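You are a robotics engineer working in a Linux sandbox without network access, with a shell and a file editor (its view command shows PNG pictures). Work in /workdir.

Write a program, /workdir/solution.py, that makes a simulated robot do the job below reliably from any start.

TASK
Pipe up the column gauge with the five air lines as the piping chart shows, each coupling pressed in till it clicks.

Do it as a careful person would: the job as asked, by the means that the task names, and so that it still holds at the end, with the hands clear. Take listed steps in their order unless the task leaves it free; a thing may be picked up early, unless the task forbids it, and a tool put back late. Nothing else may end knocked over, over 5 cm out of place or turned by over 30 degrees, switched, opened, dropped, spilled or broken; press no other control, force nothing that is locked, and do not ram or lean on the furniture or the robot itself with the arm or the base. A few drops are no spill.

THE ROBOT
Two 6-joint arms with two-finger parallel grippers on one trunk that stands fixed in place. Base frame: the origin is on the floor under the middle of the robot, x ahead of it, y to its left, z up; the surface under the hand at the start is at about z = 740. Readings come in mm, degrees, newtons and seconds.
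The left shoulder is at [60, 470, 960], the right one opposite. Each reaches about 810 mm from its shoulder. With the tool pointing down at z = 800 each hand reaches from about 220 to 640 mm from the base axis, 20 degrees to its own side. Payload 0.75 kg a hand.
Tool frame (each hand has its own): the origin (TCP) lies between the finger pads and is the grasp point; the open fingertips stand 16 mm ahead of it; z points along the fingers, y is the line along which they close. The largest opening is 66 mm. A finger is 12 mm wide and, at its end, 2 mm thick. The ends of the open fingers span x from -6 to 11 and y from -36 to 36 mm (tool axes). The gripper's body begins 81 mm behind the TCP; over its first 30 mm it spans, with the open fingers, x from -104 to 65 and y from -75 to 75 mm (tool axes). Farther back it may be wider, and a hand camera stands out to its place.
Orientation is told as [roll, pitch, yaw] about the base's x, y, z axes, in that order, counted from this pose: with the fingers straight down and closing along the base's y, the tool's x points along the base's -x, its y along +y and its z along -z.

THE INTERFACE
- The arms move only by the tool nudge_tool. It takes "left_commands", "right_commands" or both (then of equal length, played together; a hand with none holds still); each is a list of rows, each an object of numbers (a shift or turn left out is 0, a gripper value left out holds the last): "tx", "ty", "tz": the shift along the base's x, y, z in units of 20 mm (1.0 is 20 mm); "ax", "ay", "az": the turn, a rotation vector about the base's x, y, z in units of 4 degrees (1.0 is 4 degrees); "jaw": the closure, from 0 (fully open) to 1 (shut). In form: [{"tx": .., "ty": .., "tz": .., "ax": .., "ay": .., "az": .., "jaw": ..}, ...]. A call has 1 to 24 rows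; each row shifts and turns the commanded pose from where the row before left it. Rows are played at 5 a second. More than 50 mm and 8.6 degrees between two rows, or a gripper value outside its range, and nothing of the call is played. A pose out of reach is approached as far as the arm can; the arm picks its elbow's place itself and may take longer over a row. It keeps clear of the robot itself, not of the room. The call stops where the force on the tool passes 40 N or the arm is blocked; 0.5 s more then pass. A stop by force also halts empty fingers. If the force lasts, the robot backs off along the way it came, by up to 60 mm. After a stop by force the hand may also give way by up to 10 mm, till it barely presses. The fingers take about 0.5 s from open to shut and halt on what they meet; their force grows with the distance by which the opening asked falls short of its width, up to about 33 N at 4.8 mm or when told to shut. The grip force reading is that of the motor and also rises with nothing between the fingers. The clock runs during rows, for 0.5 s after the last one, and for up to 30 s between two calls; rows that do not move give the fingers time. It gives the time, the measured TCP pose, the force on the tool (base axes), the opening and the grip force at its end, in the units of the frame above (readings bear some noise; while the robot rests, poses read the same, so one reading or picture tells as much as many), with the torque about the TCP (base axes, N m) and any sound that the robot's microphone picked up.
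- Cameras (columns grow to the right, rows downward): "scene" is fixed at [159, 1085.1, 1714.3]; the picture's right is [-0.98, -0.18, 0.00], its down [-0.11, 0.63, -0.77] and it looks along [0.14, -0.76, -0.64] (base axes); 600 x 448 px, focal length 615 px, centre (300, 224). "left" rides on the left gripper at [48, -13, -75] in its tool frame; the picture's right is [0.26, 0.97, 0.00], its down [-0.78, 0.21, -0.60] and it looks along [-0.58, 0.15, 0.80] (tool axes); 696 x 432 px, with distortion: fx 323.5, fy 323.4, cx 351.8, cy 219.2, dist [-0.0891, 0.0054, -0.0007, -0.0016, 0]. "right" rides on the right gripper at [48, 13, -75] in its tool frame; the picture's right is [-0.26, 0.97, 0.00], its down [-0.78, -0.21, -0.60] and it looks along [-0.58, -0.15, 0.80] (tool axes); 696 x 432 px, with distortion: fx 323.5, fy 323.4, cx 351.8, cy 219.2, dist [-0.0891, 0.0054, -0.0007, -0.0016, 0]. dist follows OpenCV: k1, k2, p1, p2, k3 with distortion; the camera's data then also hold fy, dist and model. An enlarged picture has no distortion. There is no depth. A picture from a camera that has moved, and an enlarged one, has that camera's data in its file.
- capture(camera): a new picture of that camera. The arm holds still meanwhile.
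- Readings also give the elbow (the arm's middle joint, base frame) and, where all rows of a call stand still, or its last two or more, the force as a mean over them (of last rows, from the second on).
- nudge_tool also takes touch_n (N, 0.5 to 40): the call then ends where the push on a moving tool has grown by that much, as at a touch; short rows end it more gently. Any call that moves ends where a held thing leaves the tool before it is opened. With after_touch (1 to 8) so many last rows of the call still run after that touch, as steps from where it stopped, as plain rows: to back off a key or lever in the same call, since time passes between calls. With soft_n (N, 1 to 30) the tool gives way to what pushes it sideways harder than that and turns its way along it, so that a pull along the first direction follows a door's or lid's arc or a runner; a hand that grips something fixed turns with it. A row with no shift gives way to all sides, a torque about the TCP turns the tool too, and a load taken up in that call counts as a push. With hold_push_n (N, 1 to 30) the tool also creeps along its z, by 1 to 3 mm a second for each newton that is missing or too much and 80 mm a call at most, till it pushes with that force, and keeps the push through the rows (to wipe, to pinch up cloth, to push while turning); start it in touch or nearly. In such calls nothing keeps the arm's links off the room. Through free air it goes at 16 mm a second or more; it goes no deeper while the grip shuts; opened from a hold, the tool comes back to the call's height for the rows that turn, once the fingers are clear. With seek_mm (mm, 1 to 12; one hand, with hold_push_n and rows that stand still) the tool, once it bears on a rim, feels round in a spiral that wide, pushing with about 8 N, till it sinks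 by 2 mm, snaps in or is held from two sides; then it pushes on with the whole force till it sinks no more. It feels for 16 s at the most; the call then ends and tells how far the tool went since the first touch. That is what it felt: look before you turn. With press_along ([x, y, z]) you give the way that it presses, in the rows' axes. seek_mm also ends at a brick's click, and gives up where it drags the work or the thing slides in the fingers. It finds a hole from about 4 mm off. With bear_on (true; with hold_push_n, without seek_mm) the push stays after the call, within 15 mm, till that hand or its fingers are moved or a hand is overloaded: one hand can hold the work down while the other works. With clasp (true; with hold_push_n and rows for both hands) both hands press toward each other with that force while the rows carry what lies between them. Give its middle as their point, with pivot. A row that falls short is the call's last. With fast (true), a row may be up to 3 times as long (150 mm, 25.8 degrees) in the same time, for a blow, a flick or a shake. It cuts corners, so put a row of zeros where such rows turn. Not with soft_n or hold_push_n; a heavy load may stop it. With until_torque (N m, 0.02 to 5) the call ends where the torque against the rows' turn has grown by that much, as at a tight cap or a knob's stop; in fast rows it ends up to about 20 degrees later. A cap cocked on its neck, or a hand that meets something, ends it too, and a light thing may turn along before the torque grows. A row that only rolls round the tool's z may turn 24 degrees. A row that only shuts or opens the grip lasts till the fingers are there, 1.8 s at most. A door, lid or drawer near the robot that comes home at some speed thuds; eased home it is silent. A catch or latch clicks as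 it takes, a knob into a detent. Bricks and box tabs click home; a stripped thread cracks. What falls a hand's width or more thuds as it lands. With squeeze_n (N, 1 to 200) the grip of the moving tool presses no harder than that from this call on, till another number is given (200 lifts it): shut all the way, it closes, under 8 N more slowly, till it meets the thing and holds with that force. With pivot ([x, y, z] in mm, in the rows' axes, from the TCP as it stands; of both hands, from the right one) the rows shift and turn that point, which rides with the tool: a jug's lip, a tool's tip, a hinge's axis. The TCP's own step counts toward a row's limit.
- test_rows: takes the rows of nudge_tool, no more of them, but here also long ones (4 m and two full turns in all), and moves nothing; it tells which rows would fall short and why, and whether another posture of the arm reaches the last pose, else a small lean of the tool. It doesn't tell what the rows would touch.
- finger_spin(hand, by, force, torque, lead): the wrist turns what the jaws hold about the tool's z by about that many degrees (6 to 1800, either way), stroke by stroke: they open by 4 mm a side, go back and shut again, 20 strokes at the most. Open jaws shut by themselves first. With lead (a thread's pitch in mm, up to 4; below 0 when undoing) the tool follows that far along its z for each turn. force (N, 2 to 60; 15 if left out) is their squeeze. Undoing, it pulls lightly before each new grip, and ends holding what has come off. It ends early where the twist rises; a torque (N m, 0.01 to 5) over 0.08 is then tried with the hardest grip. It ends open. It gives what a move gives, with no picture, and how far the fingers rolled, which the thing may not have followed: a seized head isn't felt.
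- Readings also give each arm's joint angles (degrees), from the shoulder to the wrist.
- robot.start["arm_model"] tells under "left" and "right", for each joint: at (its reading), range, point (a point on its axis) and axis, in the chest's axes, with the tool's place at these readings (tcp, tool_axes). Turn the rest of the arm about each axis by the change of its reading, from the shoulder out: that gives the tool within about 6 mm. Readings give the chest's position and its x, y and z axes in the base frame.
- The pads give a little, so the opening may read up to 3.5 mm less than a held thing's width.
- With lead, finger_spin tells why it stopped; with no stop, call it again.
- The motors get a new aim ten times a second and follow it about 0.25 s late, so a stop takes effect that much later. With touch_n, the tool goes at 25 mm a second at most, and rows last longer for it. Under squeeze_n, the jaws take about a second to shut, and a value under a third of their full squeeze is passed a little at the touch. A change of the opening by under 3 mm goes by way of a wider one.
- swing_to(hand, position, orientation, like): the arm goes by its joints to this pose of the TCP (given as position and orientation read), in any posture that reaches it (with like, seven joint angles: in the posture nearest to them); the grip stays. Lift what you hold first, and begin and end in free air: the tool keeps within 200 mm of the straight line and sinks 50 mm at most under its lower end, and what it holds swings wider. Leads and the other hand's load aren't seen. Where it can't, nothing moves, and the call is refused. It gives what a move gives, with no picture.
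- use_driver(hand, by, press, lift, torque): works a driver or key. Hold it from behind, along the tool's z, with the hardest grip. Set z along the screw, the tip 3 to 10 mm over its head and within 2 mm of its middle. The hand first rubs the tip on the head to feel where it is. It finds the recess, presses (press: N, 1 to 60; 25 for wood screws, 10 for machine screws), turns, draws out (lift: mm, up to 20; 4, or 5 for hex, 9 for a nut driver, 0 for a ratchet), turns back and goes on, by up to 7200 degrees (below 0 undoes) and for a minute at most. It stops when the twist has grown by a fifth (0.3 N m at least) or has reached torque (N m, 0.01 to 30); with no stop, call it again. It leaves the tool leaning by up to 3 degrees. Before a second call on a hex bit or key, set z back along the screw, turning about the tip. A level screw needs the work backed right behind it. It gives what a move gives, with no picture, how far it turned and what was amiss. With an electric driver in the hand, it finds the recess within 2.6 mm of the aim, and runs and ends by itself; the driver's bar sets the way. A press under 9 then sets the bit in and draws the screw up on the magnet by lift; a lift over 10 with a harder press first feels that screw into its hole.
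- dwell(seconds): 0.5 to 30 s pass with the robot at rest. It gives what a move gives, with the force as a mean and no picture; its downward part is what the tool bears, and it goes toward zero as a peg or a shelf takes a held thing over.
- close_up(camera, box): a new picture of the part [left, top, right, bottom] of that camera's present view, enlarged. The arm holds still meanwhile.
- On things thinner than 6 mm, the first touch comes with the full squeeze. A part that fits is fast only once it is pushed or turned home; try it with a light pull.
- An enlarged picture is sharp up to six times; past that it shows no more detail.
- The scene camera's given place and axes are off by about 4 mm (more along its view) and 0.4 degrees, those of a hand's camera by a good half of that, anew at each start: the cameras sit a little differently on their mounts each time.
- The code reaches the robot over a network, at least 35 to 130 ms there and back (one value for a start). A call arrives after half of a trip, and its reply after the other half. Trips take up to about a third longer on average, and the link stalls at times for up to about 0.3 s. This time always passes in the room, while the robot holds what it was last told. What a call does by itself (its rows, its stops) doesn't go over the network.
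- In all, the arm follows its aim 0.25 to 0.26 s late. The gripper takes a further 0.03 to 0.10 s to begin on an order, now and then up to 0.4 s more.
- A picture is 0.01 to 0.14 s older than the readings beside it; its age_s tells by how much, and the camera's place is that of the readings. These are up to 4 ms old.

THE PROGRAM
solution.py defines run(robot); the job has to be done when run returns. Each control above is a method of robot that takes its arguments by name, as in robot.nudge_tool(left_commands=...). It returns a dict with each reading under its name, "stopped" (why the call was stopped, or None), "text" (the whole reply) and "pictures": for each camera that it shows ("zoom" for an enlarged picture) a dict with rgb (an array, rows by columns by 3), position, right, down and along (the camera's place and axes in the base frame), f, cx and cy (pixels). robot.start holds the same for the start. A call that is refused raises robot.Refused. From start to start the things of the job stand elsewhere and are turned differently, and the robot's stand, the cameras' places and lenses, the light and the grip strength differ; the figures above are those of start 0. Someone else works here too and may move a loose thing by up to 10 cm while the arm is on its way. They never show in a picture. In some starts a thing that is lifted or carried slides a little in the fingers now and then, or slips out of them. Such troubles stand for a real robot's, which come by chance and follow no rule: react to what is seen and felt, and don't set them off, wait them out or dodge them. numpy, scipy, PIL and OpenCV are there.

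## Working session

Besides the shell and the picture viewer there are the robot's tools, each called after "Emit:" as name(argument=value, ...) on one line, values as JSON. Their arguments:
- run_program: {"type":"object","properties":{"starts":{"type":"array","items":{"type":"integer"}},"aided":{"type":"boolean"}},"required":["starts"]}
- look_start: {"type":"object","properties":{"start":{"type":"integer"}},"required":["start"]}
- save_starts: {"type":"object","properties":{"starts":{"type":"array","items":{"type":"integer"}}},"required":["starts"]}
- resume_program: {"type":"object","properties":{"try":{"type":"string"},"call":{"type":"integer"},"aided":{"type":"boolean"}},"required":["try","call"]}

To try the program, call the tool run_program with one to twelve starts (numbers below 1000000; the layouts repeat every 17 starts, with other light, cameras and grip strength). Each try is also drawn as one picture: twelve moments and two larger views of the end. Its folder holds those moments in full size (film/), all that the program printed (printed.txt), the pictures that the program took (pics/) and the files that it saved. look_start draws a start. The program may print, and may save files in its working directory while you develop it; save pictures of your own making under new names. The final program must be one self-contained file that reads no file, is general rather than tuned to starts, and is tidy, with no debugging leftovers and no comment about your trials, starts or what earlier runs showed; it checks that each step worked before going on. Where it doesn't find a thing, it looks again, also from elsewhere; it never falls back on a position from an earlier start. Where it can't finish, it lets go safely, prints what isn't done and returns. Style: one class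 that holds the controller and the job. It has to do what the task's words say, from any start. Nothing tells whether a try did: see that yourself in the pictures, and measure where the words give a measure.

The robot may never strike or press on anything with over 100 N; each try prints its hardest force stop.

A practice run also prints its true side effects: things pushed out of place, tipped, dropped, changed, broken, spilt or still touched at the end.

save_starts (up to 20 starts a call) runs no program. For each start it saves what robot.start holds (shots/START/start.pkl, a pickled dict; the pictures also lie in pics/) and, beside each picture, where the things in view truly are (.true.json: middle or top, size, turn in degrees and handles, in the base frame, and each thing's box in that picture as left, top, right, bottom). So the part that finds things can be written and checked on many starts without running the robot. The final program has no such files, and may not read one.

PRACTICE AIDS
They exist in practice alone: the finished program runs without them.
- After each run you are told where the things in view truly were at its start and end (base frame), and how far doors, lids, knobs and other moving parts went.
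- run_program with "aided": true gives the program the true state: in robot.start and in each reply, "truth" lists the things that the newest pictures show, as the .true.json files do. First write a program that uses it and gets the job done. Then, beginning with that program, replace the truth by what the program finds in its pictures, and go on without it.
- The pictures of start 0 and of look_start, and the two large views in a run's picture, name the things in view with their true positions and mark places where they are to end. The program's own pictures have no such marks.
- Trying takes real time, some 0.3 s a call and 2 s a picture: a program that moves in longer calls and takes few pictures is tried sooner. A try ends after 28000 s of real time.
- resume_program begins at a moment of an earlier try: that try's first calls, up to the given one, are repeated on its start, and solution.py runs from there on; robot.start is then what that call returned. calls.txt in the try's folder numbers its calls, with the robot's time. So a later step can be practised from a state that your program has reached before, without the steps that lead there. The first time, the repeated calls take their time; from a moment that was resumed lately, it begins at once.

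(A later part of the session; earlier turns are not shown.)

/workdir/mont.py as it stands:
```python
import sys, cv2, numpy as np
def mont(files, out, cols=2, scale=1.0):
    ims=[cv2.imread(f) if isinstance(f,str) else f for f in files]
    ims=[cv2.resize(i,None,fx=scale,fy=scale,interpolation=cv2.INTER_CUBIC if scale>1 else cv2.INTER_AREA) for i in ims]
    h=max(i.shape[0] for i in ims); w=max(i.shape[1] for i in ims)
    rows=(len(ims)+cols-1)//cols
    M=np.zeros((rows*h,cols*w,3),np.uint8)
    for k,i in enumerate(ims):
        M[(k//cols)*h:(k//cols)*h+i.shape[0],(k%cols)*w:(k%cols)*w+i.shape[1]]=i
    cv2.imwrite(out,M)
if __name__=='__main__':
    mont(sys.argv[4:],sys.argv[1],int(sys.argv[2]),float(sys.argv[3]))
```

Emit:
run_program(starts=[102,103,104,105,106,107,108,109,110,111,112,114], aided=false)

```text
start 102: the program ran to its end; ended at 945 s after 799 calls; force stops 0; side effects: none; picture: runs/026_start102/film.png
truly, at the start (base frame, mm): black air line middle [349.0, 240.0, 743.0]; black coupling middle [378.0, 409.0, 747.0], turned -12.0 degrees; black coupling middle [321.0, 71.0, 747.0], turned -12.0 degrees; blue air line middle [350.0, -181.0, 743.0]; blue coupling middle [328.0, -2.0, 747.0], turned 10.0 degrees; blue coupling middle [378.0, -359.0, 747.0], turned 2.0 degrees; yellow air line middle [421.0, -66.0, 742.0]; yellow coupling middle [441.0, 213.0, 747.0], turned -6.0 degrees; yellow coupling middle [411.0, -346.0, 747.0], turned -10.0 degrees; red air line middle [349.0, 24.0, 743.0]; red coupling middle [362.0, 234.0, 747.0], turned -7.0 degrees; red coupling middle [320.0, -185.0, 747.0], turned -99.0 degrees; green air line middle [439.0, 55.0, 744.0]; green coupling middle [482.0, 293.0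, 747.0], turned -9.0 degrees; green coupling middle [280.0, -1.0, 747.0], turned 141.0 degrees
truly, at the end (base frame, mm): black air line middle [567.0, 346.0, 872.0]; black coupling middle [540.0, 400.0, 789.0], turned 19.0 degrees; black coupling middle [540.0, 285.0, 789.0], turned -180.0 degrees; blue air line middle [550.0, 166.0, 883.0]; blue coupling middle [540.0, 230.0, 789.0], turned 175.0 degrees; blue coupling middle [540.0, 100.0, 790.0], turned -37.0 degrees; yellow air line middle [521.0, -127.0, 806.0]; yellow coupling middle [540.0, 40.0, 789.0], turned -3.0 degrees; yellow coupling middle [540.0, -285.0, 789.0], turned 149.0 degrees; red air line middle [582.0, -127.0, 876.0]; red coupling middle [540.0, -20.0, 790.0], turned -11.0 degrees; red coupling middle [540.0, -195.0, 789.0], turned -176.0 degrees; green air line middle [583.0, -255.0, 839.0]; green coupling middle [540.0, -80.0, 789.0], turned 3.0 degrees; green coupling middle [540.0, -375.0, 790.0], turned 163.0 degrees
RESULT 10 misses 0 0

start 103: the program ran to its end; ended at 1129 s after 892 calls; force stops 0; side effects: none; picture: runs/026_start103/film.png
truly, at the start (base frame, mm): black air line middle [364.0, 326.0, 744.0]; black coupling middle [377.0, 497.0, 747.0], turned -5.0 degrees; black coupling middle [335.0, 158.0, 747.0], turned -27.0 degrees; blue air line middle [323.0, 1.0, 743.0]; blue coupling middle [289.0, 179.0, 747.0], turned 9.0 degrees; blue coupling middle [357.0, -177.0, 747.0], turned 9.0 degrees; yellow air line middle [432.0, 27.0, 742.0]; yellow coupling middle [468.0, 306.0, 747.0], turned -12.0 degrees; yellow coupling middle [397.0, -252.0, 747.0], turned -12.0 degrees; red air line middle [416.0, 214.0, 744.0]; red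 coupling middle [452.0, 422.0, 747.0], turned -14.0 degrees; red coupling middle [358.0, 12.0, 747.0], turned -61.0 degrees; green air line middle [380.0, 174.0, 742.0]; green coupling middle [331.0, 439.0, 747.0], turned 3.0 degrees; green coupling middle [405.0, -95.0, 747.0], turned 0.0 degrees
truly, at the end (base frame, mm): black air line middle [558.0, 442.0, 877.0]; black coupling middle [540.0, 500.0, 789.0], turned -20.0 degrees; black coupling middle [540.0, 385.0, 789.0], turned -163.0 degrees; blue air line middle [570.0, 251.0, 871.0]; blue coupling middle [540.0, 330.0, 789.0], turned 17.0 degrees; blue coupling middle [540.0, 200.0, 789.0], turned -172.0 degrees; yellow air line middle [603.0, -51.0, 856.0]; yellow coupling middle [540.0, 140.0, 789.0], turned 8.0 degrees; yellow coupling middle [540.0, -185.0, 789.0], turned 175.0 degrees; red air line middle [524.0, 29.0, 810.0]; red coupling middle [540.0, -95.0, 789.0], turned 34.0 degrees; red coupling middle [540.0, 80.0, 790.0], turned 180.0 degrees; green air line middle [521.0, -83.0, 797.0]; green coupling middle [540.0, -275.0, 789.0], turned -3.0 degrees; green coupling middle [540.0, 20.0, 789.0], turned -180.0 degrees
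RESULT 10 misses 0 0

start 104: the program ran to its end; ended at 1094 s after 969 calls; force stops 0; side effects: none; picture: runs/026_start104/film.png
truly, at the start (base frame, mm): black air line middle [363.0, 237.0, 743.0]; black coupling middle [394.0, 406.0, 747.0], turned -19.0 degrees; black coupling middle [331.0, 69.0, 747.0], turned -15.0 degrees; blue air line middle [377.0, -252.0, 743.0]; blue coupling middle [382.0, -70.0, 747.0], turned -3.0 degrees; blue coupling middle [373.0, -433.0, 747.0], turned -3.0 degrees; yellow air line middle [359.0, -6.0, 742.0]; yellow coupling middle [399.0, 273.0, 747.0], turned -15.0 degrees; yellow coupling middle [319.0, -284.0, 747.0], turned -14.0 degrees; red air line middle [321.0, 179.0, 743.0]; red coupling middle [338.0, 390.0, 747.0], turned -6.0 degrees; red coupling middle [304.0, -32.0, 747.0], turned -6.0 degrees; green air line middle [370.0, -6.0, 744.0]; green coupling middle [357.0, 264.0, 747.0], turned -82.0 degrees; green coupling middle [359.0, -277.0, 747.0], turned -5.0 degrees
truly, at the end (base frame, mm): black air line middle [496.0, 316.0, 813.0]; black coupling middle [490.0, 285.0, 789.0], turned 6.0 degrees; black coupling middle [490.0, 400.0, 789.0], turned -57.0 degrees; blue air line middle [489.0, 102.0, 808.0]; blue coupling middle [524.0, 225.0, 779.0], turned -51.0 degrees; blue coupling middle [490.0, 100.0, 789.0], turned -150.0 degrees; yellow air line middle [467.0, -116.0, 801.0]; yellow coupling middle [490.0, 40.0, 790.0], turned 1.0 degrees; red air line middle [474.0, -64.0, 815.0]; red coupling middle [490.0, -20.0, 789.0], turned 30.0 degrees; red coupling middle [490.0, -195.0, 789.0], turned 159.0 degrees; green air line middle [490.0, -215.0, 797.0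]; green coupling middle [490.0, -80.0, 789.0], turned 64.0 degrees; green coupling middle [490.0, -375.0, 789.0], turned 121.0 degrees
Not done: the blue line is not in port B.
RESULT 9 misses 6 1

start 105: the program ran to its end; ended at 1213 s after 1056 calls; force stops 0; side effects: none; picture: runs/026_start105/film.png
truly, at the start (base frame, mm): black air line middle [414.0, 229.0, 743.0]; black coupling middle [453.0, 395.0, 747.0], turned -15.0 degrees; black coupling middle [375.0, 62.0, 747.0], turned -16.0 degrees; blue air line middle [427.0, -252.0, 743.0]; blue coupling middle [480.0, -79.0, 747.0], turned -19.0 degrees; blue coupling middle [371.0, -425.0, 747.0], turned -26.0 degrees; yellow air line middle [509.0, -159.0, 742.0]; yellow coupling middle [517.0, 122.0, 747.0], turned -4.0 degrees; red air line middle [419.0, -29.0, 743.0]; red coupling middle [428.0, 182.0, 747.0], turned -2.0 degrees; red coupling middle [391.0, -237.0, 747.0], turned -16.0 degrees; green air line middle [448.0, -51.0, 743.0]; green coupling middle [468.0, 220.0, 747.0], turned -5.0 degrees; green coupling middle [430.0, -321.0, 747.0], turned -8.0 degrees
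truly, at the end (base frame, mm): black air line middle [610.0, 249.0, 875.0]; black coupling middle [590.0, 300.0, 789.0], turned 43.0 degrees; black coupling middle [590.0, 185.0, 789.0], turned -172.0 degrees; blue air line middle [584.0, 31.0, 811.0]; blue coupling middle [590.0, 130.0, 789.0], turned 54.0 degrees; blue coupling middle [590.0, 0.0, 789.0], turned -168.0 degrees; yellow air line middle [573.0, -249.0, 787.0]; yellow coupling middle [590.0, -60.0, 789.0], turned -87.0 degrees; red air line middle [628.0, -203.0, 885.0]; red coupling middle [590.0, -120.0, 789.0], turned 9.0 degrees; red coupling middle [590.0, -295.0, 789.0], turned 167.0 degrees; green air line middle [583.0, -313.0, 798.0]; green coupling middle [590.0, -180.0, 789.0], turned 26.0 degrees; green coupling middle [590.0, -475.0, 789.0], turned 151.0 degrees
RESULT 10 misses 2 0

start 106: the program ran to its end; ended at 1066 s after 872 calls; force stops 0; side effects: none; picture: runs/026_start106/film.png
truly, at the start (base frame, mm): black air line middle [385.0, 362.0, 743.0]; black coupling middle [408.0, 532.0, 747.0], turned -10.0 degrees; black coupling middle [363.0, 192.0, 747.0], turned -10.0 degrees; blue air line middle [409.0, -147.0, 743.0]; blue coupling middle [382.0, 33.0, 747.0], turned 2.0 degrees; blue coupling middle [431.0, -327.0, 747.0], turned -1.0 degrees; yellow air line middle [497.0, 90.0, 742.0]; yellow coupling middle [507.0, 372.0, 747.0], turned -5.0 degrees; yellow coupling middle [488.0, -191.0, 747.0], turned -4.0 degrees; red air line middle [414.0, 46.0, 743.0]; red coupling middle [418.0, 256.0, 747.0], turned -8.0 degrees; red coupling middle [382.0, -159.0, 747.0], turned -108.0 degrees; green air line middle [447.0, 51.0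, 742.0]; green coupling middle [464.0, 322.0, 747.0], turned -4.0 degrees; green coupling middle [430.0, -220.0, 747.0], turned -3.0 degrees
truly, at the end (base frame, mm): black air line middle [613.0, 403.0, 874.0]; black coupling middle [590.0, 450.0, 789.0], turned 55.0 degrees; black coupling middle [590.0, 335.0, 790.0], turned -164.0 degrees; blue air line middle [619.0, 204.0, 873.0]; blue coupling middle [590.0, 280.0, 789.0], turned 13.0 degrees; blue coupling middle [590.0, 150.0, 789.0], turned -179.0 degrees; yellow air line middle [593.0, -63.0, 832.0]; yellow coupling middle [590.0, 90.0, 789.0], turned 32.0 degrees; yellow coupling middle [590.0, -235.0, 789.0], turned 171.0 degrees; red air line middle [626.0, -70.0, 884.0]; red coupling middle [590.0, 30.0, 789.0], turned -8.0 degrees; red coupling middle [590.0, -145.0, 789.0], turned -176.0 degrees; green air line middle [578.0, -189.0, 803.0]; green coupling middle [590.0, -30.0, 789.0], turned -22.0 degrees; green coupling middle [590.0, -325.0, 789.0], turned 170.0 degrees
RESULT 10 misses 0 0

start 107: the program ran to its end; ended at 1409 s after 1267 calls; force stops 0; side effects: none; picture: runs/026_start107/film.png
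truly, at the start (base frame, mm): black air line middle [346.0, 295.0, 743.0]; black coupling middle [369.0, 465.0, 747.0], turned -7.0 degrees; black coupling middle [325.0, 124.0, 747.0], turned -6.0 degrees; blue air line middle [307.0, -182.0, 743.0]; blue coupling middle [323.0, -2.0, 747.0], turned -10.0 degrees; blue coupling middle [292.0, -363.0, 747.0], turned -8.0 degrees; yellow air line middle [450.0, -27.0, 742.0]; yellow coupling middle [468.0, 254.0, 747.0], turned -6.0 degrees; yellow coupling middle [432.0, -308.0, 747.0], turned -6.0 degrees; red air line middle [329.0, -86.0, 745.0]; red coupling middle [346.0, 29.0, 747.0], turned -84.0 degrees; red coupling middle [376.0, -252.0, 747.0], turned 171.0 degrees; green air line middle [403.0, 59.0, 744.0]; green coupling middle [431.0, 329.0, 747.0], turned -6.0 degrees; green coupling middle [413.0, -208.0, 747.0], turned -156.0 degrees
truly, at the end (base frame, mm): black air line middle [561.0, 349.0, 875.0]; black coupling middle [540.0, 400.0, 789.0], turned 62.0 degrees; black coupling middle [540.0, 285.0, 789.0], turned -167.0 degrees; blue air line middle [568.0, 174.0, 875.0]; blue coupling middle [540.0, 230.0, 789.0], turned 57.0 degrees; blue coupling middle [540.0, 100.0, 789.0], turned -173.0 degrees; yellow air line middle [530.0, -106.0, 807.0]; yellow coupling middle [540.0, 40.0, 789.0], turned 7.0 degrees; yellow coupling middle [540.0, -285.0, 789.0], turned -136.0 degrees; red air line middle [530.0, -80.0, 795.0]; red coupling middle [540.0, -20.0, 789.0], turned -39.0 degrees; red coupling middle [540.0, -195.0, 789.0], turned 142.0 degrees; green air line middle [480.0, -21.0, 771.0]; green coupling middle [540.0, -80.0, 789.0], turned 1.0 degrees; green coupling middle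 [498.0, -69.0, 750.0], turned 138.0 degrees
Not done: the green line is not in port WIDTH.
RESULT 9 misses 1 1

start 108: the program ran to its end; ended at 1074 s after 896 calls; force stops 0; side effects: none; picture: runs/026_start108/film.png
truly, at the start (base frame, mm): black air line middle [354.0, 314.0, 743.0]; black coupling middle [342.0, 485.0, 747.0], turned 2.0 degrees; black coupling middle [367.0, 142.0, 747.0], turned 2.0 degrees; blue air line middle [433.0, -286.0, 745.0]; blue coupling middle [538.0, -141.0, 747.0], turned -51.0 degrees; blue coupling middle [357.0, -450.0, 747.0], turned -20.0 degrees; yellow air line middle [466.0, 0.0, 742.0]; yellow coupling middle [495.0, 280.0, 747.0], turned -4.0 degrees; yellow coupling middle [447.0, -281.0, 747.0], turned 7.0 degrees; red air line middle [410.0, 41.0, 743.0]; red coupling middle [421.0, 253.0, 747.0], turned -4.0 degrees; red coupling middle [398.0, -170.0, 747.0], turned -4.0 degrees; green air line middle [437.0, 118.0, 742.0]; green coupling middle [436.0, 389.0, 747.0], turned -3.0 degrees; green coupling middle [437.0, -154.0, 747.0], turned -3.0 degrees
truly, at the end (base frame, mm): black air line middle [610.0, 400.0, 876.0]; black coupling middle [590.0, 450.0, 789.0], turned 34.0 degrees; black coupling middle [590.0, 335.0, 789.0], turned -159.0 degrees; blue air line middle [624.0, 205.0, 871.0]; blue coupling middle [590.0, 280.0, 790.0], turned 18.0 degrees; blue coupling middle [590.0, 150.0, 789.0], turned -142.0 degrees; yellow air line middle [578.0, -74.0, 810.0]; yellow coupling middle [590.0, 90.0, 789.0], turned 5.0 degrees; yellow coupling middle [590.0, -235.0, 789.0], turned -164.0 degrees; red air line middle [627.0, -49.0, 884.0]; red coupling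 middle [590.0, 30.0, 789.0], turned 33.0 degrees; red coupling middle [590.0, -145.0, 789.0], turned 174.0 degrees; green air line middle [599.0, -202.0, 815.0]; green coupling middle [590.0, -30.0, 789.0], turned -23.0 degrees; green coupling middle [590.0, -325.0, 789.0], turned 156.0 degrees
RESULT 10 misses 0 0

start 109: the program ran to its end; ended at 815 s after 697 calls; force stops 0; side effects: none; picture: runs/026_start109/film.png
truly, at the start (base frame, mm): black air line middle [315.0, 355.0, 743.0]; black coupling middle [365.0, 518.0, 747.0], turned -19.0 degrees; black coupling middle [264.0, 191.0, 747.0], turned -20.0 degrees; blue air line middle [370.0, -323.0, 743.0]; blue coupling middle [383.0, -142.0, 747.0], turned -3.0 degrees; blue coupling middle [358.0, -504.0, 747.0], turned -5.0 degrees; yellow air line middle [374.0, -54.0, 744.0]; yellow coupling middle [299.0, 212.0, 747.0], turned 26.0 degrees; yellow coupling middle [382.0, -334.0, 747.0], turned -179.0 degrees; red air line middle [381.0, 98.0, 744.0]; red coupling middle [405.0, 303.0, 747.0], turned -14.0 degrees; red coupling middle [429.0, -103.0, 747.0], turned 20.0 degrees; green air line middle [316.0, -47.0, 742.0]; green coupling middle [328.0, 224.0, 747.0], turned -4.0 degrees; green coupling middle [305.0, -319.0, 747.0], turned -5.0 degrees
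truly, at the end (base frame, mm): black air line middle [516.0, 353.0, 872.0]; black coupling middle [490.0, 400.0, 789.0], turned 69.0 degrees; black coupling middle [490.0, 285.0, 790.0], turned -174.0 degrees; blue air line middle [490.0, 125.0, 815.0]; blue coupling middle [490.0, 230.0, 790.0], turned 29.0 degrees; blue coupling middle [490.0, 100.0, 789.0], turned -156.0 degrees; yellow air line middle [489.0, -106.0, 818.0]; yellow coupling middle [490.0, 40.0, 789.0], turned 93.0 degrees; yellow coupling middle [490.0, -285.0, 789.0], turned -153.0 degrees; red air line middle [515.0, -110.0, 891.0]; red coupling middle [490.0, -20.0, 789.0], turned 4.0 degrees; red coupling middle [490.0, -195.0, 789.0], turned -177.0 degrees; green air line middle [483.0, -244.0, 810.0]; green coupling middle [490.0, -80.0, 789.0], turned -25.0 degrees; green coupling middle [490.0, -375.0, 789.0], turned 153.0 degrees
RESULT 10 misses 0 0

start 110: the program ran to its end; ended at 857 s after 717 calls; force stops 0; side effects: none; picture: runs/026_start110/film.png
truly, at the start (base frame, mm): black air line middle [304.0, 216.0, 744.0]; black coupling middle [318.0, 387.0, 747.0], turned -5.0 degrees; black coupling middle [272.0, 49.0, 747.0], turned -109.0 degrees; blue air line middle [330.0, -295.0, 743.0]; blue coupling middle [316.0, -114.0, 747.0], turned 2.0 degrees; blue coupling middle [344.0, -476.0, 747.0], turned 2.0 degrees; yellow air line middle [474.0, 49.0, 742.0]; yellow coupling middle [481.0, 331.0, 747.0], turned -4.0 degrees; yellow coupling middle [467.0, -232.0, 747.0], turned -4.0 degrees; red air line middle [316.0, -52.0, 743.0]; red coupling middle [293.0, 158.0, 747.0], turned 22.0 degrees; red coupling middle [341.0, -262.0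, 747.0], turned 8.0 degrees; green air line middle [412.0, 58.0, 742.0]; green coupling middle [422.0, 330.0, 747.0], turned -5.0 degrees; green coupling middle [401.0, -213.0, 747.0], turned -5.0 degrees
truly, at the end (base frame, mm): black air line middle [551.0, 350.0, 877.0]; black coupling middle [540.0, 400.0, 789.0], turned 52.0 degrees; black coupling middle [540.0, 285.0, 789.0], turned -169.0 degrees; blue air line middle [570.0, 157.0, 874.0]; blue coupling middle [540.0, 230.0, 789.0], turned 9.0 degrees; blue coupling middle [540.0, 100.0, 789.0], turned -149.0 degrees; yellow air line middle [537.0, -163.0, 814.0]; yellow coupling middle [540.0, 40.0, 789.0], turned 167.0 degrees; yellow coupling middle [540.0, -285.0, 789.0], turned 166.0 degrees; red air line middle [571.0, -124.0, 885.0]; red coupling middle [540.0, -20.0, 789.0], turned -7.0 degrees; red coupling middle [540.0, -195.0, 789.0], turned 142.0 degrees; green air line middle [539.0, -227.0, 802.0]; green coupling middle [540.0, -80.0, 789.0], turned 2.0 degrees; green coupling middle [540.0, -375.0, 789.0], turned 163.0 degrees
RESULT 10 misses 0 0

start 111: the program ran to its end; ended at 1049 s after 830 calls; force stops 0; side effects: none; picture: runs/026_start111/film.png
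truly, at the start (base frame, mm): black air line middle [334.0, 140.0, 743.0]; black coupling middle [343.0, 311.0, 747.0], turned -5.0 degrees; black coupling middle [334.0, -32.0, 747.0], turned 1.0 degrees; blue air line middle [392.0, -306.0, 745.0]; blue coupling middle [326.0, -138.0, 747.0], turned -69.0 degrees; blue coupling middle [467.0, -471.0, 747.0], turned 20.0 degrees; yellow air line middle [452.0, -37.0, 742.0]; yellow coupling middle [458.0, 244.0, 747.0], turned -4.0 degrees; yellow coupling middle [445.0, -319.0, 747.0], turned -4.0 degrees; red air line middle [366.0, -110.0, 744.0]; red coupling middle [440.0, 81.0, 747.0], turned 2.0 degrees; red coupling middle [347.0, -319.0, 747.0], turned 1.0 degrees; green air line middle [385.0, -71.0, 742.0]; green coupling middle [391.0, 199.0, 747.0], turned -4.0 degrees; green coupling middle [368.0, -341.0, 747.0], turned -7.0 degrees
truly, at the end (base frame, mm): black air line middle [556.0, 250.0, 876.0]; black coupling middle [540.0, 300.0, 789.0], turned 14.0 degrees; black coupling middle [540.0, 185.0, 789.0], turned -171.0 degrees; blue air line middle [564.0, 81.0, 872.0]; blue coupling middle [540.0, 130.0, 789.0], turned -28.0 degrees; blue coupling middle [540.0, 0.0, 789.0], turned -174.0 degrees; yellow air line middle [532.0, -240.0, 810.0]; yellow coupling middle [540.0, -60.0, 789.0], turned -29.0 degrees; yellow coupling middle [540.0, -385.0, 790.0], turned -171.0 degrees; red air line middle [577.0, -227.0, 878.0]; red coupling middle [540.0, -120.0, 789.0], turned -1.0 degrees; red coupling middle [540.0, -295.0, 789.0], turned 136.0 degrees; green air line middle [520.0, -312.0, 798.0]; green coupling middle [540.0, -180.0, 790.0], turned -4.0 degrees; green coupling middle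 [540.0, -475.0, 789.0], turned -143.0 degrees
RESULT 10 misses 0 0

start 112: the program ran to its end; ended at 922 s after 725 calls; force stops 0; side effects: none; picture: runs/026_start112/film.png
truly, at the start (base frame, mm): black air line middle [330.0, 219.0, 743.0]; black coupling middle [328.0, 390.0, 747.0], turned -1.0 degrees; black coupling middle [333.0, 47.0, 747.0], turned -2.0 degrees; blue air line middle [342.0, -240.0, 743.0]; blue coupling middle [298.0, -64.0, 747.0], turned 9.0 degrees; blue coupling middle [381.0, -417.0, 747.0], turned 8.0 degrees; yellow air line middle [452.0, -98.0, 742.0]; yellow coupling middle [493.0, 176.0, 747.0], turned -24.0 degrees; yellow coupling middle [450.0, -378.0, 747.0], turned -2.0 degrees; red air line middle [365.0, 66.0, 743.0]; red coupling middle [369.0, 277.0, 747.0], turned -1.0 degrees; red coupling middle [334.0, -141.0, 747.0], turned -18.0 degrees; green air line middle [394.0, -20.0, 745.0]; green coupling middle [445.0, 246.0, 747.0], turned -13.0 degrees; green coupling middle [320.0, -280.0, 747.0], turned 157.0 degrees
truly, at the end (base frame, mm): black air line middle [565.0, 251.0, 873.0]; black coupling middle [540.0, 300.0, 789.0], turned 29.0 degrees; black coupling middle [540.0, 185.0, 789.0], turned 177.0 degrees; blue air line middle [578.0, 84.0, 855.0]; blue coupling middle [540.0, 130.0, 789.0], turned -34.0 degrees; blue coupling middle [540.0, 0.0, 789.0], turned -176.0 degrees; yellow air line middle [534.0, -237.0, 808.0]; yellow coupling middle [540.0, -60.0, 789.0], turned 1.0 degrees; yellow coupling middle [540.0, -385.0, 789.0], turned 155.0 degrees; red air line middle [573.0, -206.0, 887.0]; red coupling middle [540.0, -120.0, 790.0], turned 28.0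 degrees; red coupling middle [540.0, -295.0, 789.0], turned 166.0 degrees; green air line middle [545.0, -320.0, 814.0]; green coupling middle [540.0, -180.0, 789.0], turned 115.0 degrees; green coupling middle [540.0, -475.0, 789.0], turned 45.0 degrees
RESULT 10 misses 0 1

start 114: the program ran to its end; ended at 1163 s after 969 calls; force stops 0; side effects: none; picture: runs/026_start114/film.png
truly, at the start (base frame, mm): black air line middle [286.0, 245.0, 743.0]; black coupling middle [284.0, 417.0, 747.0], turned -2.0 degrees; black coupling middle [288.0, 74.0, 747.0], turned -2.0 degrees; blue air line middle [405.0, -182.0, 745.0]; blue coupling middle [449.0, -8.0, 747.0], turned 166.0 degrees; blue coupling middle [386.0, -362.0, 747.0], turned -6.0 degrees; yellow air line middle [458.0, -18.0, 742.0]; yellow coupling middle [472.0, 263.0, 747.0], turned -5.0 degrees; yellow coupling middle [445.0, -299.0, 747.0], turned -5.0 degrees; red air line middle [399.0, 126.0, 744.0]; red coupling middle [351.0, 331.0, 747.0], turned 6.0 degrees; red coupling middle [436.0, -79.0, 747.0], turned -178.0 degrees; green air line middle [392.0, 25.0, 742.0]; green coupling middle [430.0, 293.0, 747.0], turned -8.0 degrees; green coupling middle [354.0, -243.0, 747.0], turned -14.0 degrees
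truly, at the end (base frame, mm): black air line middle [572.0, 353.0, 868.0]; black coupling middle [540.0, 400.0, 789.0], turned 24.0 degrees; black coupling middle [540.0, 285.0, 789.0], turned -175.0 degrees; blue air line middle [551.0, 160.0, 882.0]; blue coupling middle [540.0, 230.0, 789.0], turned -116.0 degrees; blue coupling middle [540.0, 100.0, 788.0], turned -89.0 degrees; yellow air line middle [557.0, -94.0, 817.0]; yellow coupling middle [540.0, 40.0, 789.0], turned 6.0 degrees; yellow coupling middle [540.0, -285.0, 790.0], turned -123.0 degrees; red air line middle [574.0, -99.0, 886.0]; red coupling middle [540.0, -20.0, 789.0], turned 37.0 degrees; red coupling middle [540.0, -195.0, 789.0], turned -151.0 degrees; green air line middle [535.0, -241.0, 809.0]; green coupling middle [540.0, -80.0, 789.0], turned -6.0 degrees; green coupling middle [540.0, -375.0, 790.0], turned 163.0 degrees
RESULT 10 misses 1 0
```

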